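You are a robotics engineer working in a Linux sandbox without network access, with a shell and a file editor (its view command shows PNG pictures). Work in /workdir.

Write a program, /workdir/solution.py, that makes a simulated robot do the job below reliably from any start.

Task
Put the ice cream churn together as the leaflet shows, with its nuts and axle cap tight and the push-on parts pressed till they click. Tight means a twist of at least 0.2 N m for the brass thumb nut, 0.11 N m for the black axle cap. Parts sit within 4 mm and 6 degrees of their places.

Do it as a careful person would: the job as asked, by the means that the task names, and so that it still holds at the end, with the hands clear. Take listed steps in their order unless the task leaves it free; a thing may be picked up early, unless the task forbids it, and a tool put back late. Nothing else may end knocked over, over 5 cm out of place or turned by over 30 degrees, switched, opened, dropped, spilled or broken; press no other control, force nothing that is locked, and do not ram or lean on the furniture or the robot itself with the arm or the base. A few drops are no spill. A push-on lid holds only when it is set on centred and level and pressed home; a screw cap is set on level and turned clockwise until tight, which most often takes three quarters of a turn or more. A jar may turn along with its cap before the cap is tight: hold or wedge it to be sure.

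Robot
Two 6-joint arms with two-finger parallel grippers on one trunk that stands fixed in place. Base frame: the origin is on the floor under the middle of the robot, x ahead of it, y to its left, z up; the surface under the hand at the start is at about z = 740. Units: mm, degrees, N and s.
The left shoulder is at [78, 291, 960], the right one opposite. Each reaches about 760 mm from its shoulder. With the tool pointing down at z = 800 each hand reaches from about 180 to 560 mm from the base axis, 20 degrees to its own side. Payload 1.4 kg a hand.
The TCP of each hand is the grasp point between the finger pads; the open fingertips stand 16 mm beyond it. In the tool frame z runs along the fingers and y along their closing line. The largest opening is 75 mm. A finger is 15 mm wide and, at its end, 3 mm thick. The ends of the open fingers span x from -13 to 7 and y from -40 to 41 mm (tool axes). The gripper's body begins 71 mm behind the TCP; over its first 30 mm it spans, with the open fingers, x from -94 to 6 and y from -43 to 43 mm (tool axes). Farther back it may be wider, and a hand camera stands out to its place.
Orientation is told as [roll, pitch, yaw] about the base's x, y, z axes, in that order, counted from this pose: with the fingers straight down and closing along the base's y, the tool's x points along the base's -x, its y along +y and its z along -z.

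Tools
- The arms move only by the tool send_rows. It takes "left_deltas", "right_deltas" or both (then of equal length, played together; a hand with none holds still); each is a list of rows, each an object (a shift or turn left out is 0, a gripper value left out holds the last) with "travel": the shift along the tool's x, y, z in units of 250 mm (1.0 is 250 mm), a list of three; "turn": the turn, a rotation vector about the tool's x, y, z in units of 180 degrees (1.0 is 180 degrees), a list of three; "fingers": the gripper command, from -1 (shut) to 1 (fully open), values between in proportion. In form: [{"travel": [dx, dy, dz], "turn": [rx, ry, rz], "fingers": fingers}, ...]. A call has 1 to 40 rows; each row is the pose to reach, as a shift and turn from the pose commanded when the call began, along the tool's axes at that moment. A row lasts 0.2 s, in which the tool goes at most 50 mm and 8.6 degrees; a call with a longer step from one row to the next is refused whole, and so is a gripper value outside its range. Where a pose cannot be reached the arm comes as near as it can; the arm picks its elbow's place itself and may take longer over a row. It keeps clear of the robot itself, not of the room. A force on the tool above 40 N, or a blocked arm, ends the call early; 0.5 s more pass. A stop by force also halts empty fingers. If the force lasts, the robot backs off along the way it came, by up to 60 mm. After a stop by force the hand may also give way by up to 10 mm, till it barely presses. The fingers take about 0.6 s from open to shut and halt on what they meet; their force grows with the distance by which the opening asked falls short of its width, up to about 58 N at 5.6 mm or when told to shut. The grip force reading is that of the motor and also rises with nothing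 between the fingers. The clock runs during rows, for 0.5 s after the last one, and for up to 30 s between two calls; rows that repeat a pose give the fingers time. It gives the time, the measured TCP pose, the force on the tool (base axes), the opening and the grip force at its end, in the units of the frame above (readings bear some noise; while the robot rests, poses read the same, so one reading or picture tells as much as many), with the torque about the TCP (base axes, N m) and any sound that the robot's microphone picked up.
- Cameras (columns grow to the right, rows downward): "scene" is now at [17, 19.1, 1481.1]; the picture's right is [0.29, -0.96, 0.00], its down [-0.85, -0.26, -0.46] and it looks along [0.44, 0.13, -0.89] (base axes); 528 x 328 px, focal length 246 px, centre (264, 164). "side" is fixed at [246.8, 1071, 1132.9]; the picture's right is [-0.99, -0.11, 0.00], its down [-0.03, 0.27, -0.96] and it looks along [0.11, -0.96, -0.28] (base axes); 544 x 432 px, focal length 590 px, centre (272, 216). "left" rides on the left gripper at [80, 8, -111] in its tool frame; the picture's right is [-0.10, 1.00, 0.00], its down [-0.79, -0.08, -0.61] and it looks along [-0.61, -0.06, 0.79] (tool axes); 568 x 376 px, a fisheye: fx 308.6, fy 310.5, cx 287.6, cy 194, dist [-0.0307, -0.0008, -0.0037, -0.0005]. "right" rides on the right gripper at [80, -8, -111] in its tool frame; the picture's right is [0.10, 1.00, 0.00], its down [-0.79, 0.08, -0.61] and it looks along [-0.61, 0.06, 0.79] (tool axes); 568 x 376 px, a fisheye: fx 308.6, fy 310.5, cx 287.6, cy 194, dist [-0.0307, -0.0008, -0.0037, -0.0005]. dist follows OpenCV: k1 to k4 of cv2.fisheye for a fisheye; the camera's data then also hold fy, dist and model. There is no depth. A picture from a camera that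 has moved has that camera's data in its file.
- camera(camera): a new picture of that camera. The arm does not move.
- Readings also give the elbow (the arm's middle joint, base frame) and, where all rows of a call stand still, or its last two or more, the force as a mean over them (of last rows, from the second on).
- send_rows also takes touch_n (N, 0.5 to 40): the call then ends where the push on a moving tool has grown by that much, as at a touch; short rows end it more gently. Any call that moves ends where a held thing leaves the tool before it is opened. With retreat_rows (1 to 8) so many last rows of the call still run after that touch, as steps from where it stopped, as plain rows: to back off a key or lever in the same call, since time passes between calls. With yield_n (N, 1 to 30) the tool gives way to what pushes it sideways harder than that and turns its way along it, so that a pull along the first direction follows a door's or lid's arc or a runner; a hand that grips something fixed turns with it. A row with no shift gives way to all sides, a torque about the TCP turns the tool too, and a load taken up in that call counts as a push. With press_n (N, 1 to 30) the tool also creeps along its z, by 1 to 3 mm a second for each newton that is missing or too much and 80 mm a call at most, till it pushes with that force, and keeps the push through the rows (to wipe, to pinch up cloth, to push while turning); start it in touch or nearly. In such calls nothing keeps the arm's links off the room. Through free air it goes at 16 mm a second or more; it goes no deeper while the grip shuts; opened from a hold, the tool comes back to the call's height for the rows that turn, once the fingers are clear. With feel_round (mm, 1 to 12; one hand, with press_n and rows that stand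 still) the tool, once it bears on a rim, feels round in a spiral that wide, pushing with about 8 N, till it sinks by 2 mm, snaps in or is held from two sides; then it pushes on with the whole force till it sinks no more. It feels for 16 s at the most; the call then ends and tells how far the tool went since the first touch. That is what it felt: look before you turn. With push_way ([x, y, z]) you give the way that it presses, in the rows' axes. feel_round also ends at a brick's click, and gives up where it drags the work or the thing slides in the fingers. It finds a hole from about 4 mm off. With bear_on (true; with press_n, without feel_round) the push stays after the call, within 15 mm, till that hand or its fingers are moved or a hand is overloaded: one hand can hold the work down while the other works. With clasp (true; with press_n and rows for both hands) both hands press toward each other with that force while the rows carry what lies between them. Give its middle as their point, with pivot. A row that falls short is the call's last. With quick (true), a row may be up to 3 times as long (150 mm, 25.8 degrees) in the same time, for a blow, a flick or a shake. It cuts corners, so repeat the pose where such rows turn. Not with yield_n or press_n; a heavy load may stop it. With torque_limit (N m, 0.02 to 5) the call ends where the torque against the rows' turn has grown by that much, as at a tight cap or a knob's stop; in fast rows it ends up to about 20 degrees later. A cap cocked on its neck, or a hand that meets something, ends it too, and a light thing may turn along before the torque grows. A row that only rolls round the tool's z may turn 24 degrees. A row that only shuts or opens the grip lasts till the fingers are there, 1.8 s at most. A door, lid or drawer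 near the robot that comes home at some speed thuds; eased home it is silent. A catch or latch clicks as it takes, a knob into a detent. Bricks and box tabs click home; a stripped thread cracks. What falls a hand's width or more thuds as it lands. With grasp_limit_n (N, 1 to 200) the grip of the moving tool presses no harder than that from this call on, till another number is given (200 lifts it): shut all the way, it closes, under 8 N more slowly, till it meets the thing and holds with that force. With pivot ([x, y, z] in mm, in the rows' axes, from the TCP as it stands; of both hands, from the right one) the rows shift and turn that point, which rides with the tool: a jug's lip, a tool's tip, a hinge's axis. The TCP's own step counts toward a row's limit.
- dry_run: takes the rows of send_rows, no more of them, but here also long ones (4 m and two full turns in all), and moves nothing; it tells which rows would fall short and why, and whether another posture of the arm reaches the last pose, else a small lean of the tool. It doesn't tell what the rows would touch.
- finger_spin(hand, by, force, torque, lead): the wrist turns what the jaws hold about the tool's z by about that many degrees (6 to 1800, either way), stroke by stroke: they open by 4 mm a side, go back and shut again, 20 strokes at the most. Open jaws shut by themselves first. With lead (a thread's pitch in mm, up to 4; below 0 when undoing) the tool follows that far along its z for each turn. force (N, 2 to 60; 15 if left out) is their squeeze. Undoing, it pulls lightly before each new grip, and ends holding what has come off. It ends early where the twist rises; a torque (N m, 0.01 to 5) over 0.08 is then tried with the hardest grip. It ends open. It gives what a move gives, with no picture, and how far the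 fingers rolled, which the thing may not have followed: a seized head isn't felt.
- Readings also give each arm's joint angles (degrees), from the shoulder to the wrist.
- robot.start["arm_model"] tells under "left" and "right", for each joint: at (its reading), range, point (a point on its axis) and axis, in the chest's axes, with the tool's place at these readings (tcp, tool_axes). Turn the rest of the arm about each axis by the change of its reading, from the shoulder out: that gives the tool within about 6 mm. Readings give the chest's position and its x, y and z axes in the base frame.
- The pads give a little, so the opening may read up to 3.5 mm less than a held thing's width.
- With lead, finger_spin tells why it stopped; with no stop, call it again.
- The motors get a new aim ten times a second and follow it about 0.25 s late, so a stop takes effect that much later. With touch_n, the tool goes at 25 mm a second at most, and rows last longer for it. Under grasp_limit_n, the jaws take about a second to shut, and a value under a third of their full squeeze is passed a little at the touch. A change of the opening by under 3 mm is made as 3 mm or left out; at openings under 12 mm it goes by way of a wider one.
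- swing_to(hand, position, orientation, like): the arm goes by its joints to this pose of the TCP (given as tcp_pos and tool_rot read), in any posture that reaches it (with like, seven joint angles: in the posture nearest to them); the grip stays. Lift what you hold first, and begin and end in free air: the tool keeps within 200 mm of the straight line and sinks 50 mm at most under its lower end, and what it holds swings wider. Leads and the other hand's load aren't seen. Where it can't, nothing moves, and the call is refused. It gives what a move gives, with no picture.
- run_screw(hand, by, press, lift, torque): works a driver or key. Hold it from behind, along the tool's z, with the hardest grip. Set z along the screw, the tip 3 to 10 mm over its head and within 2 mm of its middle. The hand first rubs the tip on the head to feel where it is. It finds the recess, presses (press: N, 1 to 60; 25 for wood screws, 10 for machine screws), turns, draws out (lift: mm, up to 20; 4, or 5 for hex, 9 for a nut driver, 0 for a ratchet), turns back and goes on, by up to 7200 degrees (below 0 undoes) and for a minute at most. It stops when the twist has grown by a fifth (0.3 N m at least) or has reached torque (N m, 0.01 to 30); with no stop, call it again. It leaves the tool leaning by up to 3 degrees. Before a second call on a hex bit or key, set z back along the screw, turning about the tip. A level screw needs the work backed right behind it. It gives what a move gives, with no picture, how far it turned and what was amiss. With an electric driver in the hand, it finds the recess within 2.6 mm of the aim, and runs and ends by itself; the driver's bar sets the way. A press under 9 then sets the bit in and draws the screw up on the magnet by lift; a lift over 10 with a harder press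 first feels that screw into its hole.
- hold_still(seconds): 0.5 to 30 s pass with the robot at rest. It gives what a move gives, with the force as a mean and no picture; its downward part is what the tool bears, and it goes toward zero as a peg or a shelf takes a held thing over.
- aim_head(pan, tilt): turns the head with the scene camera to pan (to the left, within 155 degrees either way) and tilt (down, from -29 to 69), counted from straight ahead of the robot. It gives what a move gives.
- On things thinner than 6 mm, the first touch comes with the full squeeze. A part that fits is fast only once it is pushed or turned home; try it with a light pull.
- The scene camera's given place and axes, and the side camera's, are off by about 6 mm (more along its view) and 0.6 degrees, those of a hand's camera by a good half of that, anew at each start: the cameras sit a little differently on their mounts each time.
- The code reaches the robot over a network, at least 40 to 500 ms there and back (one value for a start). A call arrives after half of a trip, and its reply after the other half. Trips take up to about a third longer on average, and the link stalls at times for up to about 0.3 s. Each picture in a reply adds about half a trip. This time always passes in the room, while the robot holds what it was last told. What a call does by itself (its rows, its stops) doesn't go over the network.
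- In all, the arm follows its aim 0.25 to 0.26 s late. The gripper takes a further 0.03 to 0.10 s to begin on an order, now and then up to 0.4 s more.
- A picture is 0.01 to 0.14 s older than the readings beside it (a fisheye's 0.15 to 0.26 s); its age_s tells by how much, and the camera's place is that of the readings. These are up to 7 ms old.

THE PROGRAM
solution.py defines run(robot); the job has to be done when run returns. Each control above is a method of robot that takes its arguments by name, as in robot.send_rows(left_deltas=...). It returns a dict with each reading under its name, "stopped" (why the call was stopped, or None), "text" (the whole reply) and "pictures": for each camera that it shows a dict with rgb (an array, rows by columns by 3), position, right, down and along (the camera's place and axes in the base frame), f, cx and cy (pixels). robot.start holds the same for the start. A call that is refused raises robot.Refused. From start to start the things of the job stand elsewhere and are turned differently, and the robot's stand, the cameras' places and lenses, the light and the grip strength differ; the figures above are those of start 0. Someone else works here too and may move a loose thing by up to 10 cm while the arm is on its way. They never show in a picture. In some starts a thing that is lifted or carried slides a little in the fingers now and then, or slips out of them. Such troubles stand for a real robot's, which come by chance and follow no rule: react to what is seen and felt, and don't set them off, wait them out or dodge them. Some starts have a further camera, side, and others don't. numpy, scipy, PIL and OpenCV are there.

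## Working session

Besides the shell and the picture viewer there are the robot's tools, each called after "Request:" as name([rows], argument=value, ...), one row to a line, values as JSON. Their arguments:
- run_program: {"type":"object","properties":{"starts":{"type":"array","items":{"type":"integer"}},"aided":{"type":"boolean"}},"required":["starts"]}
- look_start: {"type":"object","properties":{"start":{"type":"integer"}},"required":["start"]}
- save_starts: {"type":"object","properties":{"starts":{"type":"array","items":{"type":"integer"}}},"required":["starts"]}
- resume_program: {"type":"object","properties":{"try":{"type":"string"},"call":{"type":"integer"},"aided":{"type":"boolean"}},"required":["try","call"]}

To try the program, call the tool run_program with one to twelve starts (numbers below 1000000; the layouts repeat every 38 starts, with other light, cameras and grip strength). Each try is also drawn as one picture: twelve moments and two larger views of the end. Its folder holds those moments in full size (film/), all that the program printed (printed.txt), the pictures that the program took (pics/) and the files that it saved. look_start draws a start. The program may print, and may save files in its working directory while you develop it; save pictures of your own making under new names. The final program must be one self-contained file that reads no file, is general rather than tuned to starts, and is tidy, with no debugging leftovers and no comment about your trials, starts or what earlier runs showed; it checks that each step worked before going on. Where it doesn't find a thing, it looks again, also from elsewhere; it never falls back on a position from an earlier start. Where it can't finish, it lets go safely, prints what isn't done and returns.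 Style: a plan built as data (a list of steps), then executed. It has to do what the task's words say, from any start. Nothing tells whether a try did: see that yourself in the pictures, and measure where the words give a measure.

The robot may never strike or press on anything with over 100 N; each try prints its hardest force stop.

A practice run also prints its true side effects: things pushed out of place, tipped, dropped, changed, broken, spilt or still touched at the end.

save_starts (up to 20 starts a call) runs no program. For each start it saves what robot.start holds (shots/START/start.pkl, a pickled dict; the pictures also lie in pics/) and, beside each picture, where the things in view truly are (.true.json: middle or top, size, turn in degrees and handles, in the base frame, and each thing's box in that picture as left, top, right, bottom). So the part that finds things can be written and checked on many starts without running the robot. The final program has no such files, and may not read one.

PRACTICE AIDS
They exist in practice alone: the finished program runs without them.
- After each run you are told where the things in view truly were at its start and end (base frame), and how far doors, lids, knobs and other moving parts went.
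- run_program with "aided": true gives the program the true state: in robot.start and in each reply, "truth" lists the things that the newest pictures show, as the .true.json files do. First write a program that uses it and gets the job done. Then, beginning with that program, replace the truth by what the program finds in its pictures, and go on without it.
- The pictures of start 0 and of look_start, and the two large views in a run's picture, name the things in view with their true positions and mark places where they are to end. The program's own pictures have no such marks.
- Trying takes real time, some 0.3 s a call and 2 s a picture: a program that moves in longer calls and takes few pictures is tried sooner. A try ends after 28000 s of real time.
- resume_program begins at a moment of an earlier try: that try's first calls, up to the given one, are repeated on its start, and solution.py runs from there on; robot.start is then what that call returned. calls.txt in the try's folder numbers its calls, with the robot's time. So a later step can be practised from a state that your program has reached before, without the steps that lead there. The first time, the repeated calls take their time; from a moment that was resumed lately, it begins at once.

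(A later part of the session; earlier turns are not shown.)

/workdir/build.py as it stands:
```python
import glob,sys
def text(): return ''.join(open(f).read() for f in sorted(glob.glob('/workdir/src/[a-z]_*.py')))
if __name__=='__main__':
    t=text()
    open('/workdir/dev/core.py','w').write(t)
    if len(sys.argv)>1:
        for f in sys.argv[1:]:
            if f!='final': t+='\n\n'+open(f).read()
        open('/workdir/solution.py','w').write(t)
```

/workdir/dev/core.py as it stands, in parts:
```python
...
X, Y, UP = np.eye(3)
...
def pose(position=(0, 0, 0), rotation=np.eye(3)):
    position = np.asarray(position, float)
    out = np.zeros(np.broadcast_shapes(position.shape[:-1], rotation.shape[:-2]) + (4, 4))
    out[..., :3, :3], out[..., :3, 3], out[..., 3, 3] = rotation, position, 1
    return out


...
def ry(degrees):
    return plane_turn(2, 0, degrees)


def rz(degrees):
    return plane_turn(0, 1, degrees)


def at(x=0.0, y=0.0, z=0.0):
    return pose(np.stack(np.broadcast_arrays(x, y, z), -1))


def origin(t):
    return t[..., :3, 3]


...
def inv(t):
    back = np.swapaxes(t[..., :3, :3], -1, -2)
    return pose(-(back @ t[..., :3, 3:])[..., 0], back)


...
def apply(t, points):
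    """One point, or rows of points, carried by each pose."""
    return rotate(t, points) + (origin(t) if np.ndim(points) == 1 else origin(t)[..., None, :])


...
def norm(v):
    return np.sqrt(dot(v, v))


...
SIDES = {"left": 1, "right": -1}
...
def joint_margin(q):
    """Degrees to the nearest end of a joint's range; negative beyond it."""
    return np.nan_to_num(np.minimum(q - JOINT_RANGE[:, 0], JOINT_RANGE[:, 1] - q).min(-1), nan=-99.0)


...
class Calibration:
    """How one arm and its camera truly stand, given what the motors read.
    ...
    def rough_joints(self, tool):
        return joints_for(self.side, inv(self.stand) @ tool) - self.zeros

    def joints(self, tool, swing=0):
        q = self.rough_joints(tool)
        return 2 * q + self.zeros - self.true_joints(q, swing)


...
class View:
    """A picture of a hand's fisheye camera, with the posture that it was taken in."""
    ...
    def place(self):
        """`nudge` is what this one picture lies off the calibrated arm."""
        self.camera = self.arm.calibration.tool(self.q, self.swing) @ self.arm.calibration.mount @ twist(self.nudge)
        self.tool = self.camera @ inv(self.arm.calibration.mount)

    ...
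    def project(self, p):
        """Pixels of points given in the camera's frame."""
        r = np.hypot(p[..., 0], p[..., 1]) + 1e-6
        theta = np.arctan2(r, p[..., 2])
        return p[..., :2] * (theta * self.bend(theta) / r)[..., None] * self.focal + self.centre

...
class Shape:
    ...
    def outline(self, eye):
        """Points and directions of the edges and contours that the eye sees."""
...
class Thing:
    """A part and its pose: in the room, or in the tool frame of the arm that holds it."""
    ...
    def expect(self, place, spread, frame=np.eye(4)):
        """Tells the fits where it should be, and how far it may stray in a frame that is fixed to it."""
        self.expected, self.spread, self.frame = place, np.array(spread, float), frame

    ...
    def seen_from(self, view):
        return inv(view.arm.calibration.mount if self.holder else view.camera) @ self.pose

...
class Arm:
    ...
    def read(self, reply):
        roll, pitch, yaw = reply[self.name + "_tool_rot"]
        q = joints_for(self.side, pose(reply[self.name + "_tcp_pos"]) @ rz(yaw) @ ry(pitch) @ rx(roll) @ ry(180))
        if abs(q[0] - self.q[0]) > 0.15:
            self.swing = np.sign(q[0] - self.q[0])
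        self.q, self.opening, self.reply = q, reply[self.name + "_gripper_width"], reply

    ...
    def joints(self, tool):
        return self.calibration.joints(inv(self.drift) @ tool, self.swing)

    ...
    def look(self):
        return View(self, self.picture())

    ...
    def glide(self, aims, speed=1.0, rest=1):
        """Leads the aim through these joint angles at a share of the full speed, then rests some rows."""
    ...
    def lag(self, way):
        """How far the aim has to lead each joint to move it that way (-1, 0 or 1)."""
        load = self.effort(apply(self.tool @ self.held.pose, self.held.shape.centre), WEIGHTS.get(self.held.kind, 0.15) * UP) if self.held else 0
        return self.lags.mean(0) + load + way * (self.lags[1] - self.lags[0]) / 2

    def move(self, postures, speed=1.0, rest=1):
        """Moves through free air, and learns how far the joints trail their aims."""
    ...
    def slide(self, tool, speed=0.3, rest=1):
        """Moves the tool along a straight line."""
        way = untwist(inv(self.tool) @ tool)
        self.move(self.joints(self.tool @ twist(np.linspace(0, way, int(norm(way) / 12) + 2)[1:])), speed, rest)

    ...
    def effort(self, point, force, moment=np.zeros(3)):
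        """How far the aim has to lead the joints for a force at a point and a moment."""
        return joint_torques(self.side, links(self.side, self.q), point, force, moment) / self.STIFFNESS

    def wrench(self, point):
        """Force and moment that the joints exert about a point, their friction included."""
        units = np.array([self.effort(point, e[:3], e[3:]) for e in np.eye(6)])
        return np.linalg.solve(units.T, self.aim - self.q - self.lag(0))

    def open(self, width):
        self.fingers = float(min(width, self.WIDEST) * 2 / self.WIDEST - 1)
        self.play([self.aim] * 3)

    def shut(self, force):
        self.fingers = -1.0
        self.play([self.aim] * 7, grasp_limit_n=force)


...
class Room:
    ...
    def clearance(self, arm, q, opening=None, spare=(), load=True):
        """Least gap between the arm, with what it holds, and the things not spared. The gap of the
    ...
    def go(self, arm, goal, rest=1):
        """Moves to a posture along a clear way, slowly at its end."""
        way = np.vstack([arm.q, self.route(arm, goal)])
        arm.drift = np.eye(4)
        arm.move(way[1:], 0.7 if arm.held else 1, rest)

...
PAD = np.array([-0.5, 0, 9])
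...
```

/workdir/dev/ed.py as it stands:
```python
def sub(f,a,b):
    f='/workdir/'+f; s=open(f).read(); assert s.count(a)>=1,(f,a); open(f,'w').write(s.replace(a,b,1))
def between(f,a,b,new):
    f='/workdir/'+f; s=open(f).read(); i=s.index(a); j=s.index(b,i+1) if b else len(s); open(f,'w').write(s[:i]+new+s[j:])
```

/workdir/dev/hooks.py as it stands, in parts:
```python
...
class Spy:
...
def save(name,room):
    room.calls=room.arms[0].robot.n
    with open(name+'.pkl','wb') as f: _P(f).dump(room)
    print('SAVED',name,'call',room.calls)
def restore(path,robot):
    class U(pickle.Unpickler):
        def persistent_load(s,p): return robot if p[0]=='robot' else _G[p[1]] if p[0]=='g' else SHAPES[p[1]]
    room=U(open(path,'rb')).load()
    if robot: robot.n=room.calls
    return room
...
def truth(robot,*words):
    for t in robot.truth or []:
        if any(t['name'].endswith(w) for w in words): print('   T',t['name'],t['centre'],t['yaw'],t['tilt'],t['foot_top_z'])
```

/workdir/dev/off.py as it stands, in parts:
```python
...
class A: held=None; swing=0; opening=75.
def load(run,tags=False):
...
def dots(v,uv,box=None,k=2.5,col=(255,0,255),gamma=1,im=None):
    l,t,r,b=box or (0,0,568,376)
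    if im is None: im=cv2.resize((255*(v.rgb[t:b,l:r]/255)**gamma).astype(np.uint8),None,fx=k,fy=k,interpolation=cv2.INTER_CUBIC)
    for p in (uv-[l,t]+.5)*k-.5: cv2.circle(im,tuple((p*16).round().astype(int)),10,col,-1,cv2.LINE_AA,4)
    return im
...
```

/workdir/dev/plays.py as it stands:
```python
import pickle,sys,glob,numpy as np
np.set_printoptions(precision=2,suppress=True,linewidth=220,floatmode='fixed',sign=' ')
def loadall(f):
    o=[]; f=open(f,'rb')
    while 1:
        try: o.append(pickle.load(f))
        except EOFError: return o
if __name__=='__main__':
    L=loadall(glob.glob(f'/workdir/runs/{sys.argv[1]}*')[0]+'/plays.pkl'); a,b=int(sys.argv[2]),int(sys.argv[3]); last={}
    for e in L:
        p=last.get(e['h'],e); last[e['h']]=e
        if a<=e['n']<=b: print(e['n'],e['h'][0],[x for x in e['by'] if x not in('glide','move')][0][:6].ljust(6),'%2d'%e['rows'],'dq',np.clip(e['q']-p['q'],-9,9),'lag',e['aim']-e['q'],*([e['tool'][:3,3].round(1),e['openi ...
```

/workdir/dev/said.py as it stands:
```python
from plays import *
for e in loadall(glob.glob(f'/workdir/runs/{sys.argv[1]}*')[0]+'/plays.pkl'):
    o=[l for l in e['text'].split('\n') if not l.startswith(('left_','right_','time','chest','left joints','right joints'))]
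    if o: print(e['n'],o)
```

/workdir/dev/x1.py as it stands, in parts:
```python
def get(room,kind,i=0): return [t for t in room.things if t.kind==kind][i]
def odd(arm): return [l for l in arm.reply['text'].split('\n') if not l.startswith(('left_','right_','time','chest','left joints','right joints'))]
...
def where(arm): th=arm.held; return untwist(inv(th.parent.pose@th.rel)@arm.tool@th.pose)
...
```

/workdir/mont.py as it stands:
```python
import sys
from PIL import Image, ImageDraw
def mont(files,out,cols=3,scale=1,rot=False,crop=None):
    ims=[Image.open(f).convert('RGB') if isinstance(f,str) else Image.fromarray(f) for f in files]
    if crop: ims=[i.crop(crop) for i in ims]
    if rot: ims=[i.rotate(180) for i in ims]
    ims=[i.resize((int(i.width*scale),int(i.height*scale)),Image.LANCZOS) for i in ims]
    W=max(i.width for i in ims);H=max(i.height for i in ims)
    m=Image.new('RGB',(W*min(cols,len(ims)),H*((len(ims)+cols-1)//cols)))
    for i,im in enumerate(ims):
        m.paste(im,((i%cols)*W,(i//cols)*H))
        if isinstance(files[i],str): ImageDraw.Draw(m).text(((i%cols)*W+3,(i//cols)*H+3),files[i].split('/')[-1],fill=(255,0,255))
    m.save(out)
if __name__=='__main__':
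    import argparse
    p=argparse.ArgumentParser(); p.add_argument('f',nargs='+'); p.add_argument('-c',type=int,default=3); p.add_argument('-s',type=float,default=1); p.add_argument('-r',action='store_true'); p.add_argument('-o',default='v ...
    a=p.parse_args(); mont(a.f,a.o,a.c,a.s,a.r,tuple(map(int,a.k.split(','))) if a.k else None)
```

Request:
resume_program(try="016_start29", call=240, aided=true)

```text
start 29: the program ran to its end; ended at 779 s after 110 calls; force stops 0; side effects: churn nut1 is still touched; picture: runs/020_start29/film.png
truly, at the start (base frame, mm): wooden churn pail middle [401.0, 6.0, 815.0], turned 128.0 degrees; cream can middle [488.0, 393.0, 798.0], turned -74.0 degrees; white dasher middle [522.0, 278.0, 817.0], turned -74.0 degrees; can lid middle [411.0, 308.0, 759.0], turned -74.0 degrees; green gear bridge middle [258.0, 271.0, 773.0], turned 115.0 degrees; large yellow gear middle [356.0, -224.0, 762.0], turned -92.0 degrees; brass thumb nut middle [255.0, -281.0, 755.0], turned -50.0 degrees; brass thumb nut middle [513.0, -399.0, 755.0], turned 68.0 degrees; small orange gear middle [276.0, -354.0, 753.0], turned -92.0 degrees; clear gear cover middle [356.0, -323.0, 757.0], turned -92.0 degrees; green crank middle [435.0, -248.0, 760.0], turned -2.0 degrees; black axle cap middle [444.0, -398.0, 756.0], turned -7.0 degrees; red crank grip middle [588.0, -237.0, 751.0], turned -90.0 degrees; blue gear board middle [379.0, -293.0, 745.0], turned -92.0 degrees; grey can board middle [419.0, 310.0, 747.0], turned -74.0 degrees
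truly, at the end (base frame, mm): wooden churn pail middle [401.0, 6.0, 815.0], turned 128.0 degrees; cream can middle [401.0, 5.0, 800.0], turned -128.0 degrees; white dasher middle [401.0, 5.0, 824.0], turned -112.0 degrees; can lid middle [401.0, 6.0, 855.0], turned 178.0 degrees; green gear bridge middle [401.0, 7.0, 895.0], turned 128.0 degrees; large yellow gear middle [356.0, -224.0, 762.0], turned -92.0 degrees; brass thumb nut middle [346.0, 77.0, 893.0], turned -159.0 degrees; brass thumb nut middle [513.0, -399.0, 755.0], turned 68.0 degrees; small orange gear middle [276.0, -354.0, 753.0], turned -92.0 degrees; clear gear cover middle [356.0, -323.0, 757.0], turned -92.0 degrees; green crank middle [435.0, -248.0, 760.0], turned -2.0 degrees; black axle cap middle [444.0, -398.0, 756.0], turned -7.0 degrees; red crank grip middle [588.0, -237.0, 751.0], turned -90.0 degrees; grey can board middle [419.0, 310.0, 747.0], turned -74.0 degrees; churn leaflet middle [711.0, 70.0, 873.0], turned -89.0 degrees; blue gear board middle [379.0, -293.0, 745.0], turned -92.0 degrees
## bridge 0.56 [263.47 273.48 749.01] 16.0
 grasp left 2.8 30.0 [-22.  22. 139.  31.  73.  24.]
bridge opening 7.3 [ 0.7  -0.17 -0.48  0.03  0.04 -0.25] [ 0.61  0.02 -0.54  0.03  0.04 -0.25]
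 in hand 0.6476272322089353 [ 0.15  0.13 -0.38 -0.33  0.41  0.18]
 seen [('bridge', 0.71, array([  3.85, -30.85,  37.49])), ('pail', 0.63, array([400.44,   6.02, 740.76])), ('dasher', 0.57, array([401.98,   4.68, 755.25])), ('lid', 0.64, array([400.63,   5.74, 845.29]))]
 hover [ 0.22 -0.38 28.3   0.33  0.4   0.35] [ 0.28  1.28 28.09  0.53  0.35  0.29]
 hover [ 0.33 -1.18 27.43 -0.36  0.36  0.16] [ 0.25 -1.38 27.75 -0.17  0.32  0.44]
SAVED over_bridge call 283
   set [-0.5 -0.1 28.  -0.3  0.4 -0.1] [0.5, -1.2, -2.1] 7.3
   poke [ 0.6  0.3 20.5  0.2 -0.4  0. ] [-1.0, 0.6, -0.7] 7.3
   down [ 0.3  0.6  3.1  0.3 -0.2 -0. ] [-0.5, -0.8, 0.0] 7.3
   F3 [ 1.3  0.6  1.3  0.2 -0.4  0. ] [0.4, -1.9, 0.6] 7.3
   F6 [ 2.2  0.4 -0.5 -0.  -0.7 -0. ] [-0.8, 0.4, 1.9] 7.3
   F9 [ 2.6  0.3 -1.8 -0.2 -0.8 -0.2] [1.5, -0.2, 7.3] 7.3
   F12 [ 3.1  0.3 -2.5 -0.2 -1.  -0.2] [0.8, -0.6, 9.5] 7.3
   relaxed [ 1.3  1.4  0.3  0.2 -0.3 -0.2] [-1.0, 0.5, -1.3] 7.3
SAVED held_bridge call 290
   T wooden churn pail [401.0, 6.0, 815.0] 128.0 0 [740.0, 890.0]
   T green gear bridge [401.0, 7.0, 895.0] 127.0 0 [870.0, 919.0]
SAVED bridge call 294
## nut 0.52 [ 254.85 -281.9   749.24] 0.4
 grasp right 2.1 5.0 [ 17.  18. 143.  24.  93. -39.]
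nut opening 25.2 [ 0.16  0.91 -1.05 -0.18  0.23 -0.02] [-0.38 -1.09 -1.11  0.31  0.24 -0.02]
 in hand 0.32338576484939413 [-1.66  0.31  2.66  0.13 -2.59  0.02]
 seen [('nut', 0.36, array([-4.39,  0.37, 22.14])), ('pail', 0.55, array([400.54,   6.57, 741.17])), ('bridge', 0.42, array([400.76,   7.56, 870.68]))]
 hover [-3.66  0.28 19.67  0.51  1.09  0.05] [-3.54  1.15 20.01  0.34  1.22  0.01]
 hover [-1.7   0.29 20.34  0.04  0.92 -0.04] [-1.86  0.3  20.49  0.01  1.11 -0.06]
SAVED over_nut call 337
   set [-1.   0.5 18.9  0.1  0.7 -0.1] [-2.4, -1.7, -2.6] 25.2
   poke [-0.7  0.3 12.1 -0.   0.1 -0. ] [-1.2, -1.9, -0.2] 25.2
   poke [ 0.5  0.6  7.7 -0.  -0.7 -0.1] [-3.0, -3.2, -0.3] 25.2
   F3 [ 0.6  2.3  4.2  0.5 -0.9 -0.1] [-3.1, -2.0, -0.4] 25.5
   F6 [ 1.4  2.3  3.4  0.8 -1.   0.2] [-4.2, -2.8, 2.0] 25.5
   F9 [ 1.3  2.7  2.7  0.9 -1.   0.4] [0.1, -0.8, 6.5] 25.5
   relaxed [ 1.   1.9  4.5  0.5 -0.8  0.5] [-4.3, -3.9, -3.1] 25.5
SAVED held_nut call 350
```

```bash
cd /workdir/dev; python3 said.py 020; cat > fits.py <<'E'
from off import *
from plays import loadall
import json
from PIL import Image
def rundir(r): return glob.glob(f'/workdir/runs/{r}*')[0]
def pics(run):
    """camera call number -> picture dict"""
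    d=rundir(run); calls=[int(l.split()[0]) for l in open(d+'/calls.txt') if l.split()[-1]=='camera']
    fs=sorted([f for f in glob.glob(d+'/pics/*.png') if not os.path.basename(f).startswith('000_')],key=lambda f:int(os.path.basename(f).split('_')[0]))
    return dict(zip(calls[::-1],fs[::-1]))
def getfit(f,P):
    arms={}; V=[]
    for v in f['views']:
        if v['n'] not in P: continue
        a=arms.setdefault(v['h'],A()); a.name=v['h']; a.side=SIDES[a.name]; a.calibration=Calibration(a.side,*v['cal']); a.q=v['q']; a.swing=v['swing']; a.opening=v['opening']
        p=json.load(open(P[v['n']][:-4]+'.json')); p['rgb']=np.array(Image.open(P[v['n']]).convert('RGB'))
        w=View(a,p); w.nudge=v['nudge']; w.place(); w.truth=v['truth']; w.n=v['n']; V.append(w)
    T=[]
    for t in f['things']:
        th=Thing(t['kind'],t['pose']); th.holder=t['holder'] and arms.get(t['holder'],A()); th.fit=t['fit']; th.match=t['match']; th.expect(*t['prior']); T.append(th)
    return V,T
def crop(v,th,T,size=300,show=True,pad=1.25,gamma=.7):
    pl=th.seen_from(v); c=apply(pl,th.shape.centre); r=int(np.clip(310*th.shape.radius*pad/norm(c),10,180)); u=np.clip(v.project(c).round().astype(int),[r,r],[568-r,376-r])
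    uv=[v.project(apply(t.seen_from(v),t.shape.outline(origin(inv(t.seen_from(v))))[0])) for t in T if t.holder in(None,v.arm)] if show else []
    return dots(v,np.concatenate(uv+[np.zeros((0,2))]),(u[0]-r,u[1]-r,u[0]+r,u[1]+r),size/2/r,gamma=gamma)
if __name__=='__main__':
    P=pics(sys.argv[1]); F=loadall(rundir(sys.argv[1])+'/fits.pkl')
    if len(sys.argv)==2:
        for i,f in enumerate(F): print(i,f['by'],[v['n'] for v in f['views']],[(t['kind'],round(float(t['match']),2)) for t in f['things'] if t['fit']])
    else:
        ims=[]
        for a in sys.argv[2:]:
            i,*r=a.split(':'); V,T=getfit(F[int(i)],P); T=[t for t in T if t.fit]
            for v in (V if not r or not r[0] else [V[int(r[0])]]): ims+=[crop(v,T[0],T,224,s,float(r[1]) if r[1:] else 1.25) for s in (0,1)]
        mont(ims,'/workdir/v/a.png',6)
E
python3 fits.py 020;  python3 fits.py 020 6 7:-1 8 9:0:3 11:-1:3
```

```text
0 inspect [244, 246, 248] [('bridge', 0.56)]
1 pick [244, 246, 248, 251] [('bridge', 0.56)]
2 pick [259] [('bridge', 0.65)]
3 put [261, 264, 266] [('bridge', 0.71), ('pail', 0.63), ('dasher', 0.57), ('lid', 0.64)]
4 put [261, 264, 266, 273] [('bridge', 0.72), ('pail', 0.64), ('dasher', 0.58), ('lid', 0.65)]
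5 put [261, 264, 266, 273, 278] [('bridge', 0.71), ('pail', 0.63), ('dasher', 0.58), ('lid', 0.64)]
6 inspect [298, 300, 302] [('nut', 0.52)]
7 pick [298, 300, 302, 305] [('nut', 0.49)]
8 pick [313] [('nut', 0.32)]
9 put [315, 317, 319] [('nut', 0.36), ('pail', 0.55), ('bridge', 0.42)]
10 put [315, 317, 319, 326] [('nut', 0.4), ('pail', 0.5), ('bridge', 0.41)]
11 put [315, 317, 319, 326, 331] [('nut', 0.42), ('pail', 0.51), ('bridge', 0.4)]
```

View /workdir/v/a.png

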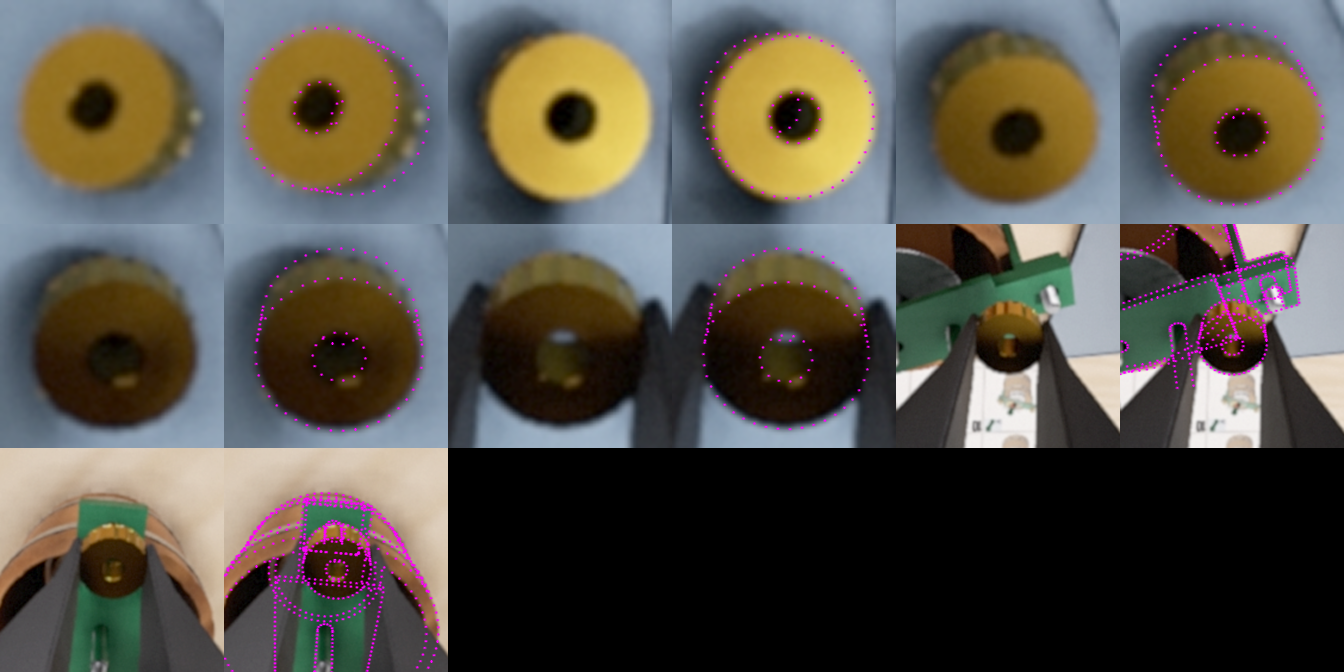

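```bash
cd /workdir; cat >> dev/x1.py <<'E'
def best_stroke(room,arm,th,place):
    yaws=np.arange(360,-360,-5.); best=(0,)
    for tilt in range(-20,60,5):
        g=pose(th.hold.point)@ry(180-tilt)@pose(-PAD); tools=place@rz(yaws)@g; q=arm.calibration.rough_joints(tools)
        ok=(joint_margin(q)>4)&(room.clearance(arm,q,th.hold.width+10,(th,),False)>1)
        run=0
        for i,o in enumerate(ok):
            run=run+1 if o else 0
            if min(run,37)-abs(tilt)/10>best[0]: best=(min(run,37)-abs(tilt)/10,g,yaws[i-min(run,37)+1],yaws[i],tilt)
    return best[1:]
def screw(room,arm,n,grip=15,lim=.3,chunk=30):
    th=arm.held; place=th.parent.pose@th.rel; z=where(arm)[2]+2.5; arm.open(th.hold.width+10); arm.held=th.holder=None; th.pose=place@at(z=z)
    g,a,b,tilt=best_stroke(room,arm,th,place); print('stroke',a,b,tilt)
    arm.slide(at(z=20)@arm.tool); room.go(arm,arm.joints(place@at(z=z+20)@rz(a)@g))
    for k in range(n):
        T=lambda y: place@at(z=z)@rz(y)@g
        arm.slide(T(a),.2); arm.look(); t=[t for t in arm.robot.truth if t['name'].endswith(th.kind) and norm(t['centre'][:2]-origin(place)[:2])<20][0]; p=[t for t in arm.robot.truth if t['name'].endswith('pail')][0]
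        print(t['centre'],t['yaw'],t['tilt'],p['centre'][:2],p['yaw'],end=' '); z=t['foot_top_z'][0]-origin(place)[2]+1
        arm.shut(grip); done=False
        for y in np.arange(a,b+1,-chunk):
            Q=arm.joints(T(np.linspace(y,max(y-chunk,b),5))); arm.glide(Q[1:]+arm.lag(np.sign(np.diff(Q,axis=0)))+arm.effort(origin(place),-3*UP),.7)
            m=arm.wrench(origin(place))[5]; print('%d/%d'%(-100*m,100*arm.reply[arm.name+'_moment'][2]),*odd(arm),end=' ')
            if -m>lim: done=True; break
        print(); arm.glide(arm.q+arm.lag(0)); arm.open(th.hold.width+10)
        if done: break
        arm.move(arm.joints(T(np.linspace(b,a,12))))
    arm.slide(at(z=25)@arm.tool); arm.look(); truth(arm.robot,th.kind,'pail'); th.pose=place
E
cat > dev/x2.py <<'E'
def run(robot):
    robot=Spy(robot); room=restore('/workdir/runs/020_start29/held_nut.pkl',robot)
    screw(room,room.arms[1],14); save('nut',room)
E
python3 build.py dev/hooks.py dev/x1.py dev/x2.py
```

```text
(no output)
```

Request:
resume_program(try="020_start29", call=350, aided=true)

```text
start 29: the program ran to its end; ended at 805 s after 12 calls; force stops 0; side effects: none; picture: runs/021_start29/film.png
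truly, at the start (base frame, mm): wooden churn pail middle [401.0, 6.0, 815.0], turned 128.0 degrees; cream can middle [488.0, 393.0, 798.0], turned -74.0 degrees; white dasher middle [522.0, 278.0, 817.0], turned -74.0 degrees; can lid middle [411.0, 308.0, 759.0], turned -74.0 degrees; green gear bridge middle [258.0, 271.0, 773.0], turned 115.0 degrees; large yellow gear middle [356.0, -224.0, 762.0], turned -92.0 degrees; brass thumb nut middle [255.0, -281.0, 755.0], turned -50.0 degrees; brass thumb nut middle [513.0, -399.0, 755.0], turned 68.0 degrees; small orange gear middle [276.0, -354.0, 753.0], turned -92.0 degrees; clear gear cover middle [356.0, -323.0, 757.0], turned -92.0 degrees; green crank middle [435.0, -248.0, 760.0], turned -2.0 degrees; black axle cap middle [444.0, -398.0, 756.0], turned -7.0 degrees; red crank grip middle [588.0, -237.0, 751.0], turned -90.0 degrees; blue gear board middle [379.0, -293.0, 745.0], turned -92.0 degrees; grey can board middle [419.0, 310.0, 747.0], turned -74.0 degrees
truly, at the end (base frame, mm): wooden churn pail middle [401.0, 6.0, 815.0], turned 128.0 degrees; cream can middle [401.0, 5.0, 800.0], turned -128.0 degrees; white dasher middle [401.0, 5.0, 824.0], turned -112.0 degrees; can lid middle [401.0, 6.0, 855.0], turned 178.0 degrees; green gear bridge middle [401.0, 7.0, 895.0], turned 128.0 degrees; large yellow gear middle [356.0, -224.0, 762.0], turned -92.0 degrees; brass thumb nut middle [346.0, 77.0, 893.0], turned 172.0 degrees; brass thumb nut middle [513.0, -399.0, 755.0], turned 68.0 degrees; small orange gear middle [276.0, -354.0, 753.0], turned -92.0 degrees; clear gear cover middle [356.0, -323.0, 757.0], turned -92.0 degrees; green crank middle [435.0, -248.0, 760.0], turned -2.0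 degrees; black axle cap middle [444.0, -398.0, 756.0], turned -7.0 degrees; red crank grip middle [588.0, -237.0, 751.0], turned -90.0 degrees; grey can board middle [419.0, 310.0, 747.0], turned -74.0 degrees; churn leaflet middle [711.0, 70.0, 873.0], turned -89.0 degrees; blue gear board middle [379.0, -293.0, 745.0], turned -92.0 degrees
stroke 295.0 115.0 5
[346.0, 77.0, 893.0] -159.0 0 [401.0, 6.0] 128.0 47/3 
   T wooden churn pail [401.0, 6.0, 815.0] 128.0 0 [740.0, 890.0]
   T brass thumb nut [346.0, 77.0, 893.0] 172.0 0 [885.0, 900.0]
   T brass thumb nut [513.0, -399.0, 755.0] 68.0 0 [748.0, 763.0]
SAVED nut call 362
```

```bash
cd /workdir; python3 dev/plays.py 021 350 362 v; python3 dev/plays.py 020 296 345 | cut -c1-14,55-
```

```text
351 r open    3 dq [ 0.00  0.00  0.00  0.00  0.00  0.00] lag [ 0.11 -0.09 -0.00 -0.11  0.22  0.17] [ 346.00   77.60  905.50] 36.4
352 r slide   3 dq [-0.01  0.33 -5.34  5.01 -0.00 -0.01] lag [-0.19  0.53  0.16 -0.21  0.15 -0.37] [ 345.90   78.00  926.40] 36.4
354 r go     29 dq [ 9.00 -0.59 -1.70  2.93  1.71 -9.00] lag [ 0.26 -0.80  0.05 -0.10  0.38 -0.47] [ 348.20   77.70  926.60] 36.4
355 r slide   6 dq [ 0.27  0.18  5.44 -5.04  0.21 -0.19] lag [ 0.28  0.29  0.32 -0.18  0.38 -0.33] [ 347.30   78.30  901.30] 36.4
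357 r shut    7 dq [ 0.02  0.06  0.12  0.10  0.10 -0.01] lag [ 0.26  0.23  0.20 -0.28  0.28 -0.31] [ 346.90   77.40  900.30] 26.6
358 r screw   7 dq [ 0.02  3.57 -6.32  0.01 -0.51  9.00] lag [-0.02  1.29 -0.19  0.52  0.04  0.44] [ 347.00   75.60  899.90] 26.6
359 r screw   2 dq [ 0.06  0.09 -0.28  0.19 -0.00 -0.04] lag [-0.01 -0.38  0.44 -0.36 -0.00  0.09] [ 346.70   76.10  900.40] 26.6
360 r open    3 dq [-0.04 -0.05  0.12 -0.16  0.02 -0.03] lag [ 0.03 -0.32  0.32 -0.20 -0.02  0.13] [ 347.20   76.10  900.30] 36.4
361 r slide   4 dq [-0.12  1.13 -8.03  6.72  0.13 -0.01] lag [-0.12  0.53  0.01 -0.02  0.21 -0.42] [ 348.00   75.70  926.40] 36.4
296 r open    0] lag [-0.61 -0.03 -0.43  0.08  0.02 -0.65]
297 r go     19] lag [ 0.32  0.76  0.20 -0.06  0.56  0.45]
299 r go     10] lag [-0.37 -0.71  0.32 -0.23 -0.34 -0.67]
301 r go      6] lag [-0.44 -0.43  0.30 -0.12 -0.39  0.48]
303 r open    7] lag [-0.10 -0.42  0.25 -0.16 -0.18  0.54]
304 r go      4] lag [ 0.50  0.57  0.65 -0.59  0.55  0.62]
306 r slide   0] lag [-0.29  0.60  0.69 -0.96 -0.24 -0.71]
307 r settle  2] lag [ 0.05  0.16 -0.03 -0.73  0.76 -0.05]
308 r settle  0] lag [ 0.04  0.03  0.04 -0.88  0.88 -0.07]
309 r settle  3] lag [ 0.00  0.01  0.07 -0.99  0.94 -0.20]
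310 r shut    3] lag [ 0.01 -0.04  0.17 -0.71  0.55 -0.18]
311 r slide   3] lag [-0.24 -0.66 -0.53  0.38  0.42 -0.39]
312 r pick    0] lag [ 0.08 -0.46  0.07  0.13  0.24  0.02]
314 r go     10] lag [ 0.27  0.43 -0.55 -0.57  0.07  0.45]
316 r go     10] lag [-0.27  0.94 -1.14  0.60 -0.97  0.48]
318 r go     10] lag [ 0.34 -0.73 -0.04  0.07  0.29  0.52]
320 r go      0] lag [-0.09  0.22 -0.18  0.17 -0.32 -0.20]
321 r slide   6] lag [-0.15 -1.10  1.18 -0.83  0.07  0.47]
322 r settle  3] lag [-0.03 -1.50  0.98 -0.79 -0.61 -0.06]
323 r settle  6] lag [ 0.07 -1.24  0.28 -0.38  0.11  0.13]
324 r settle  4] lag [ 0.06 -1.29  0.08 -0.55 -0.21  0.04]
325 r put     0] lag [ 0.06 -1.29  0.08 -0.55 -0.21  0.04]
327 r settle 11] lag [ 0.12 -0.39  0.04  0.19 -0.49  0.09]
328 r settle  2] lag [ 0.07 -0.38  0.05 -0.61 -0.24  0.10]
329 r settle  6] lag [ 0.11 -0.22  0.37 -0.45 -0.16  0.01]
330 r put     0] lag [ 0.11 -0.22  0.37 -0.45 -0.16  0.01]
332 r settle  4] lag [ 0.09  0.58 -0.03 -0.02 -0.44  0.11]
333 r settle  1] lag [ 0.11 -0.62  0.49 -0.77  0.08  0.07]
334 r settle  8] lag [ 0.00 -1.32  0.71 -0.34 -0.48 -0.01]
335 r settle 11] lag [ 0.05 -0.28  0.17  0.04  0.15  0.07]
336 r settle  1] lag [ 0.10 -0.25 -0.59 -0.18  0.18  0.07]
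337 r settle  2] lag [ 0.18 -0.39 -0.23 -0.24 -0.13  0.10]
338 r put    17] lag [ 0.05  0.86 -0.17  0.03 -0.14  0.14]
339 r put     2] lag [ 0.03 -1.23  0.27 -0.31 -0.23 -0.05]
340 r settle 13] lag [ 0.06  0.49 -0.02 -0.12 -0.08  0.11]
341 r settle 10] lag [ 0.16 -1.46  0.30 -0.53  0.14  0.08]
342 r settle  5] lag [ 0.12 -1.07  0.23 -0.14 -0.35  0.12]
343 r settle 15] lag [ 0.08  0.58  0.15 -0.02 -0.16  0.02]
344 r settle  1] lag [ 0.07 -0.33  0.14 -0.07 -0.11  0.07]
345 r settle  6] lag [ 0.15 -0.30 -0.13  0.13  0.06  0.14]
```

```bash
cd /workdir/dev; python3 - <<'E'
from ed import *
sub('dev/x1.py',"""m=arm.wrench(origin(place))[5]; print('%d/%d'%(-100*m,100*arm.reply[arm.name+'_moment'][2]),*odd(arm),end=' ')""","""m=-arm.reply[arm.name+'_moment'][2]; print('%d/%d'%(-100*m,17.5*(arm.aim-arm.q)[5]),*odd(arm),end=' ')""")
E
cd ..; python3 build.py dev/hooks.py dev/x1.py dev/x2.py
```

```text
(no output)
```

Request:
resume_program(try="020_start29", call=350, aided=true)

```text
start 29: the program crashed; ended at 1168 s after 167 calls; force stops 0; side effects: churn bridge is still touched; picture: runs/022_start29/film.png
truly, at the start (base frame, mm): wooden churn pail middle [401.0, 6.0, 815.0], turned 128.0 degrees; cream can middle [488.0, 393.0, 798.0], turned -74.0 degrees; white dasher middle [522.0, 278.0, 817.0], turned -74.0 degrees; can lid middle [411.0, 308.0, 759.0], turned -74.0 degrees; green gear bridge middle [258.0, 271.0, 773.0], turned 115.0 degrees; large yellow gear middle [356.0, -224.0, 762.0], turned -92.0 degrees; brass thumb nut middle [255.0, -281.0, 755.0], turned -50.0 degrees; brass thumb nut middle [513.0, -399.0, 755.0], turned 68.0 degrees; small orange gear middle [276.0, -354.0, 753.0], turned -92.0 degrees;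 clear gear cover middle [356.0, -323.0, 757.0], turned -92.0 degrees; green crank middle [435.0, -248.0, 760.0], turned -2.0 degrees; black axle cap middle [444.0, -398.0, 756.0], turned -7.0 degrees; red crank grip middle [588.0, -237.0, 751.0], turned -90.0 degrees; blue gear board middle [379.0, -293.0, 745.0], turned -92.0 degrees; grey can board middle [419.0, 310.0, 747.0], turned -74.0 degrees
truly, at the end (base frame, mm): wooden churn pail middle [400.0, 6.0, 815.0], turned 128.0 degrees; cream can middle [401.0, 6.0, 800.0], turned -128.0 degrees; white dasher middle [401.0, 5.0, 823.0], turned -112.0 degrees; can lid middle [400.0, 6.0, 855.0], turned 178.0 degrees; green gear bridge middle [400.0, 7.0, 895.0], turned 128.0 degrees; large yellow gear middle [356.0, -224.0, 762.0], turned -92.0 degrees; brass thumb nut middle [345.0, 77.0, 885.0], turned -166.0 degrees; brass thumb nut middle [513.0, -399.0, 755.0], turned 68.0 degrees; small orange gear middle [276.0, -354.0, 753.0], turned -92.0 degrees; clear gear cover middle [356.0, -323.0, 757.0], turned -92.0 degrees; green crank middle [435.0, -248.0, 760.0], turned -2.0 degrees; black axle cap middle [444.0, -398.0, 756.0], turned -7.0 degrees; red crank grip middle [588.0, -237.0, 751.0], turned -90.0 degrees; grey can board middle [419.0, 310.0, 747.0], turned -74.0 degrees; churn leaflet middle [711.0, 70.0, 873.0], turned -89.0 degrees; blue gear board middle [379.0, -293.0, 745.0], turned -92.0 degrees
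stroke 295.0 115.0 5
[346.0, 77.0, 893.0] -159.0 0 [401.0, 6.0] 128.0 4/9 5/16 3/16 7/13 4/12 7/13 
[346.0, 77.0, 892.0] 24.0 0 [401.0, 6.0] 128.0 3/16 8/12 4/14 5/8 1/14 6/16 
[346.0, 77.0, 892.0] -149.0 0 [401.0, 6.0] 128.0 3/14 1/8 8/16 5/12 4/13 4/15 
[346.0, 77.0, 891.0] 33.0 0 [401.0, 6.0] 128.0 9/12 10/13 5/12 4/16 6/16 9/12 
[346.0, 77.0, 891.0] -146.0 0 [401.0, 6.0] 128.0 5/8 3/10 5/10 7/16 7/15 6/15 
[345.0, 77.0, 890.0] 34.0 0 [401.0, 6.0] 128.0 8/13 -2/14 -2/10 3/11 8/13 8/14 
[345.0, 77.0, 889.0] -146.0 0 [401.0, 6.0] 128.0 3/14 9/14 7/15 5/11 5/16 5/18 
[345.0, 77.0, 889.0] 35.0 0 [401.0, 6.0] 128.0 5/10 6/12 5/12 8/12 8/17 7/12 
[345.0, 77.0, 888.0] -146.0 0 [401.0, 6.0] 128.0 3/6 8/11 7/10 2/12 2/15 11/14 
[345.0, 77.0, 887.0] 35.0 0 [401.0, 6.0] 128.0 6/12 2/12 2/16 7/10 1/16 6/11 
[345.0, 77.0, 887.0] -146.0 0 [401.0, 6.0] 128.0 4/16 7/16 5/14 5/10 4/13 10/13 
[345.0, 77.0, 886.0] 35.0 0 [401.0, 6.0] 128.0 6/11 8/18 8/10 6/15 4/11 5/16 
[345.0, 77.0, 886.0] -145.0 0 [401.0, 6.0] 128.0 10/25 21/32 Traceback (most recent call last):
  File "<frozen runpy>", line 203, in _run_module_as_main
  File "<frozen runpy>", line 88, in _run_code
  File "solution.py", line 1428, in run
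    screw(room,room.arms[1],14); save('nut',room)
    ~~~~~^^^^^^^^^^^^^^^^^^^^^^
  File "solution.py", line 1417, in screw
    Q=arm.joints(T(np.linspace(y,max(y-chunk,b),5))); arm.glide(Q[1:]+arm.lag(np.sign(np.diff(Q,axis=0)))+arm.effort(origin(place),-3*UP),.7)
                                                      ~~~~~~~~~^^^^^^^^^^^^^^^^^^^^^^^^^^^^^^^^^^^^^^^^^^^^^^^^^^^^^^^^^^^^^^^^^^^^^^^^^^^^^^
  File "solution.py", line 944, in glide
    return self.play(np.transpose([np.interp(np.r_[marks, [gone[-1]] * rest], gone, j) for j in fine.T]))
           ~~~~~~~~~^^^^^^^^^^^^^^^^^^^^^^^^^^^^^^^^^^^^^^^^^^^^^^^^^^^^^^^^^^^^^^^^^^^^^^^^^^^^^^^^^^^^^
  File "solution.py", line 1332, in _logplay
    try: return _play(s,aims,**kw)
                ~~~~~^^^^^^^^^^^^^
  File "solution.py", line 926, in play
    raise Trouble(f"the {self.name} arm was stopped: {why}")
<run_path>.Trouble: the right arm was stopped: stopped in row 7 (right hand): the held thing left the tool; the commanded pose is now the measured one
```

```bash
cd /workdir; python3 - <<'E'
import sys; sys.path.insert(0,'dev')
from plays import *
L=loadall('runs/022_start29/plays.pkl')
for e in L[-20:]: print(e['n'],e['by'][1][:5],e['tool'][:3,3].round(1),e['opening'],e['force'],e['moment'],e['q'][5].round(1),(e['aim']-e['q'])[5].round(2))
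print(L[-1]['text'][-300:])
E
python3 mont.py $(ls runs/022_start29/pics/*.png | tail -2) $(ls runs/022_start29/film/*.png | tail -1) -c 3 -s 0.8
```

```text
493 screw [ 344.20   78.10  896.30] 25.8 [2.0, 0.9, 3.0] [0.18, -0.05, 0.1] 63.2 0.74
494 screw [ 343.20   78.20  896.50] 25.8 [-2.3, -3.2, -1.3] [0.11, -0.01, -0.01] 63.1 0.12
495 screw [ 343.20   78.40  896.60] 36.7 [-0.2, 0.2, 0.0] [-0.01, -0.01, 0.02] 63.1 0.11
497 move [ 349.20   77.60  897.70] 36.7 [4.3, 6.4, 0.3] [-0.01, 0.02, -0.01] -110.2 -0.29
498 move [ 346.60   77.80  898.10] 36.7 [2.2, 2.0, -0.1] [0.0, 0.03, -0.02] -110.2 -0.34
500 screw [ 346.70   77.80  898.10] 25.8 [2.5, 2.3, 1.6] [0.07, 0.0, 0.0] -110.3 -0.23
501 screw [ 346.30   76.20  896.90] 25.8 [-2.4, -4.3, 0.5] [0.08, -0.08, 0.06] -80.2 0.65
502 screw [ 344.60   76.40  896.60] 25.8 [-2.5, -4.2, -0.2] [-0.02, 0.07, 0.08] -51.2 1.04
503 screw [ 344.60   76.50  896.50] 25.8 [-3.5, -5.1, 0.7] [0.08, -0.03, 0.08] -22.0 0.61
504 screw [ 344.20   77.20  896.80] 25.8 [1.5, 1.1, 1.9] [0.02, 0.06, 0.06] 5.9 0.88
505 screw [ 344.20   77.40  897.00] 25.8 [2.7, 3.9, 4.2] [0.11, 0.07, 0.04] 34.5 0.65
506 screw [ 344.50   77.60  896.60] 25.8 [3.5, 3.4, 3.3] [0.01, -0.01, 0.05] 63.0 0.93
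507 screw [ 345.10   76.70  896.80] 25.8 [-5.4, -6.1, 0.5] [0.12, -0.05, 0.03] 63.0 -0.02
508 screw [ 345.60   76.80  897.00] 36.7 [0.8, 1.2, 0.0] [-0.01, 0.0, 0.01] 63.0 0.04
510 move [ 347.50   78.80  898.00] 36.7 [2.7, 4.1, 1.5] [0.0, 0.0, -0.05] -110.2 -0.31
511 move [ 347.30   77.60  898.30] 36.7 [2.8, 3.3, 1.0] [-0.01, 0.04, 0.02] -110.2 0.25
513 screw [ 347.20   76.70  898.20] 25.8 [0.0, -0.2, 0.3] [-0.03, -0.01, 0.01] -110.2 0.2
514 screw [ 346.80   76.50  896.70] 26.0 [-0.7, -1.7, 1.3] [0.0, -0.01, 0.1] -81.0 1.43
515 screw [ 343.10   81.20  895.40] 25.8 [-2.9, -3.6, 0.8] [-0.08, 0.02, 0.21] -52.0 1.85
517 screw [ 349.70   96.80  895.70] 0.0 [2.5, 3.6, 2.2] [0.02, 0.01, -0.01] -21.6 -0.03
e: [2.5, 3.6, 2.2]
right_moment: [0.02, 0.01, -0.01]
right_gripper_width: 0.0
right_finger_force: 21.5
right_joint angles: [54.8, 57.8, 0.0, 35.7, 76.4, 85.7, -21.5]
right_elbow: [199.8, -100.9, 1101.1]
chest position: [0.0, 0.1, 959.9]
chest axes: [[1.0, 0.0, 0.0], [0.0, 1.0, 0.0], [0.0, 0.0, 1.0]]
```

View /workdir/runs/022_start29/film.png

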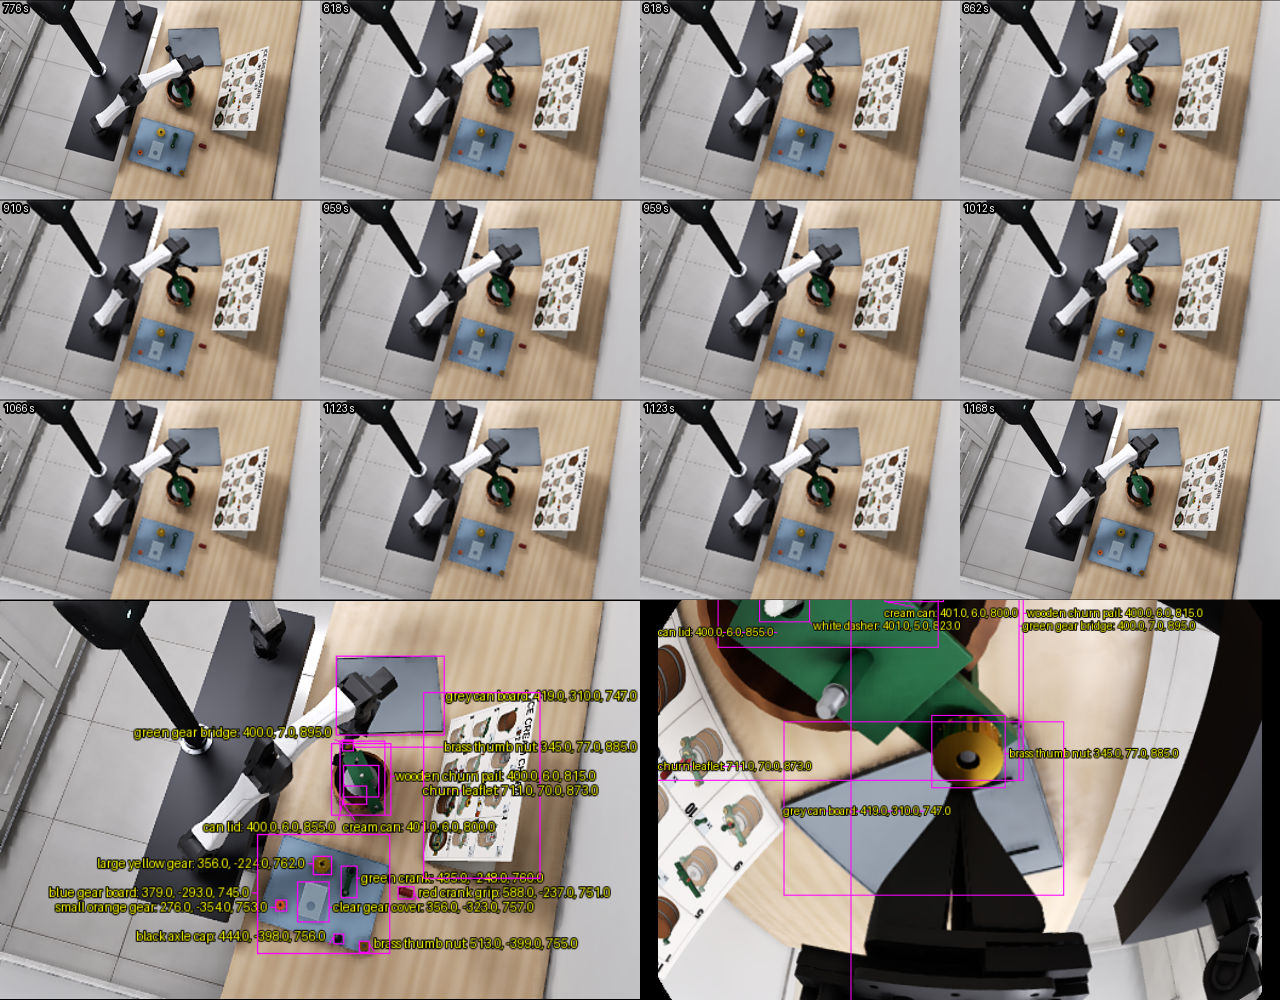

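```bash
cd /workdir; cat >> dev/hooks.py <<'E'
def sync(room,run,n):
    f=open(f'/workdir/runs/{run}/plays.pkl','rb'); robot=room.arms[0].robot; robot.n=n
    try:
        while 1:
            e=pickle.load(f)
            for a in room.arms:
                if e['n']<=n and e['h']==a.name: a.aim=e['aim']; a.lags=e['lags']
    except EOFError: pass
    for a in room.arms: a.read(robot.start)
E
cat > dev/x2.py <<'E'
def run(robot):
    robot=Spy(robot); room=restore('/workdir/runs/020_start29/held_nut.pkl',robot); sync(room,'022_start29',513); arm=room.arms[1]
    pail,can,dasher,lid,bridge=[get(room,k) for k in ('pail','can','dasher','lid','bridge')]
    th=arm.held; place=th.parent.pose@th.rel; arm.held=th.holder=None; th.pose=place
    arm.shut(200); t0=arm.tool; T=lambda y: place@rz(-y)@inv(place)@t0
    for y in range(0,60,2):
        Q=arm.joints(T(np.array([y,y+2.]))); arm.glide(Q[1:]+arm.lag(np.sign(np.diff(Q,axis=0)))+arm.effort(origin(place),-3*UP),.7)
        m=arm.reply['right_moment'][2]; print('%d:%d/%d'%(y+2,100*m,17.5*(arm.aim-arm.q)[5]),*odd(arm),end=' ')
        if y%6==4 or m>.6: arm.look(); print([(t['centre'][:2],t['yaw']) for t in robot.truth if t['name'][-3:] in('ail','nut') and t['centre'][2]>800],origin(arm.tool).round(1),arm.reply['right_contact_force'])
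        if m>.6: break
    arm.glide(arm.q+arm.lag(0)); arm.open(40); arm.slide(at(z=25)@arm.tool)
E
python3 build.py dev/hooks.py dev/x1.py dev/x2.py
```

```text
(no output)
```

Request:
resume_program(try="022_start29", call=513, aided=true)

```text
start 29: the program ran to its end; ended at 1201 s after 34 calls; force stops 0; side effects: none; picture: runs/023_start29/film.png
truly, at the start (base frame, mm): wooden churn pail middle [401.0, 6.0, 815.0], turned 128.0 degrees; cream can middle [488.0, 393.0, 798.0], turned -74.0 degrees; white dasher middle [522.0, 278.0, 817.0], turned -74.0 degrees; can lid middle [411.0, 308.0, 759.0], turned -74.0 degrees; green gear bridge middle [258.0, 271.0, 773.0], turned 115.0 degrees; large yellow gear middle [356.0, -224.0, 762.0], turned -92.0 degrees; brass thumb nut middle [255.0, -281.0, 755.0], turned -50.0 degrees; brass thumb nut middle [513.0, -399.0, 755.0], turned 68.0 degrees; small orange gear middle [276.0, -354.0, 753.0], turned -92.0 degrees; clear gear cover middle [356.0, -323.0, 757.0], turned -92.0 degrees; green crank middle [435.0, -248.0, 760.0], turned -2.0 degrees; black axle cap middle [444.0, -398.0, 756.0], turned -7.0 degrees; red crank grip middle [588.0, -237.0, 751.0], turned -90.0 degrees; blue gear board middle [379.0, -293.0, 745.0], turned -92.0 degrees; grey can board middle [419.0, 310.0, 747.0], turned -74.0 degrees
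truly, at the end (base frame, mm): wooden churn pail middle [400.0, 6.0, 815.0], turned 126.0 degrees; cream can middle [400.0, 6.0, 800.0], turned -130.0 degrees; white dasher middle [400.0, 5.0, 823.0], turned -114.0 degrees; can lid middle [400.0, 6.0, 855.0], turned 176.0 degrees; green gear bridge middle [399.0, 7.0, 895.0], turned 126.0 degrees; large yellow gear middle [356.0, -224.0, 762.0], turned -92.0 degrees; brass thumb nut middle [346.0, 79.0, 885.0], turned 179.0 degrees; brass thumb nut middle [513.0, -399.0, 755.0], turned 68.0 degrees; small orange gear middle [276.0, -354.0, 753.0], turned -92.0 degrees; clear gear cover middle [356.0, -323.0, 757.0], turned -92.0 degrees; green crank middle [435.0, -248.0, 760.0], turned -2.0 degrees; black axle cap middle [444.0, -398.0, 756.0], turned -7.0 degrees; red crank grip middle [588.0, -237.0, 751.0], turned -90.0 degrees; grey can board middle [419.0, 310.0, 747.0], turned -74.0 degrees; churn leaflet middle [711.0, 70.0, 873.0], turned -89.0 degrees; blue gear board middle [379.0, -293.0, 745.0], turned -92.0 degrees
2:7/7 4:4/12 6:9/12 [([401.0, 6.0], 128.0), ([345.0, 77.0], -151.0)] [345.7  77.6 897.2] [-2.4, -2.6, 2.6]
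8:6/17 10:8/15 12:10/23 [([401.0, 6.0], 128.0), ([345.0, 77.0], -156.0)] [346.1  77.6 897.3] [-0.5, -0.9, 2.3]
14:10/29 16:15/29 18:21/29 [([401.0, 6.0], 128.0), ([345.0, 77.0], -162.0)] [345.9  77.7 897.4] [2.0, 1.5, 5.6]
20:23/34 22:30/39 24:24/40 [([400.0, 6.0], 128.0), ([345.0, 77.0], -167.0)] [345.8  77.2 897.1] [-1.8, -4.4, 0.5]
26:36/43 28:40/51 30:50/54 [([400.0, 6.0], 128.0), ([346.0, 78.0], -172.0)] [345.7  77.4 896.7] [-1.1, -3.7, 2.6]
32:45/55 34:52/65 36:54/61 [([400.0, 6.0], 127.0), ([346.0, 78.0], -176.0)] [345.6  77.5 896.7] [-2.6, -4.9, 1.7]
38:56/70 40:59/69 42:57/65 [([400.0, 6.0], 126.0), ([346.0, 79.0], 180.0)] [345.7  78.5 896.7] [-3.1, -4.2, 0.7]
44:62/69 [([400.0, 6.0], 126.0), ([346.0, 79.0], 179.0)] [345.8  78.7 896.8] [0.2, -1.3, 3.4]
```

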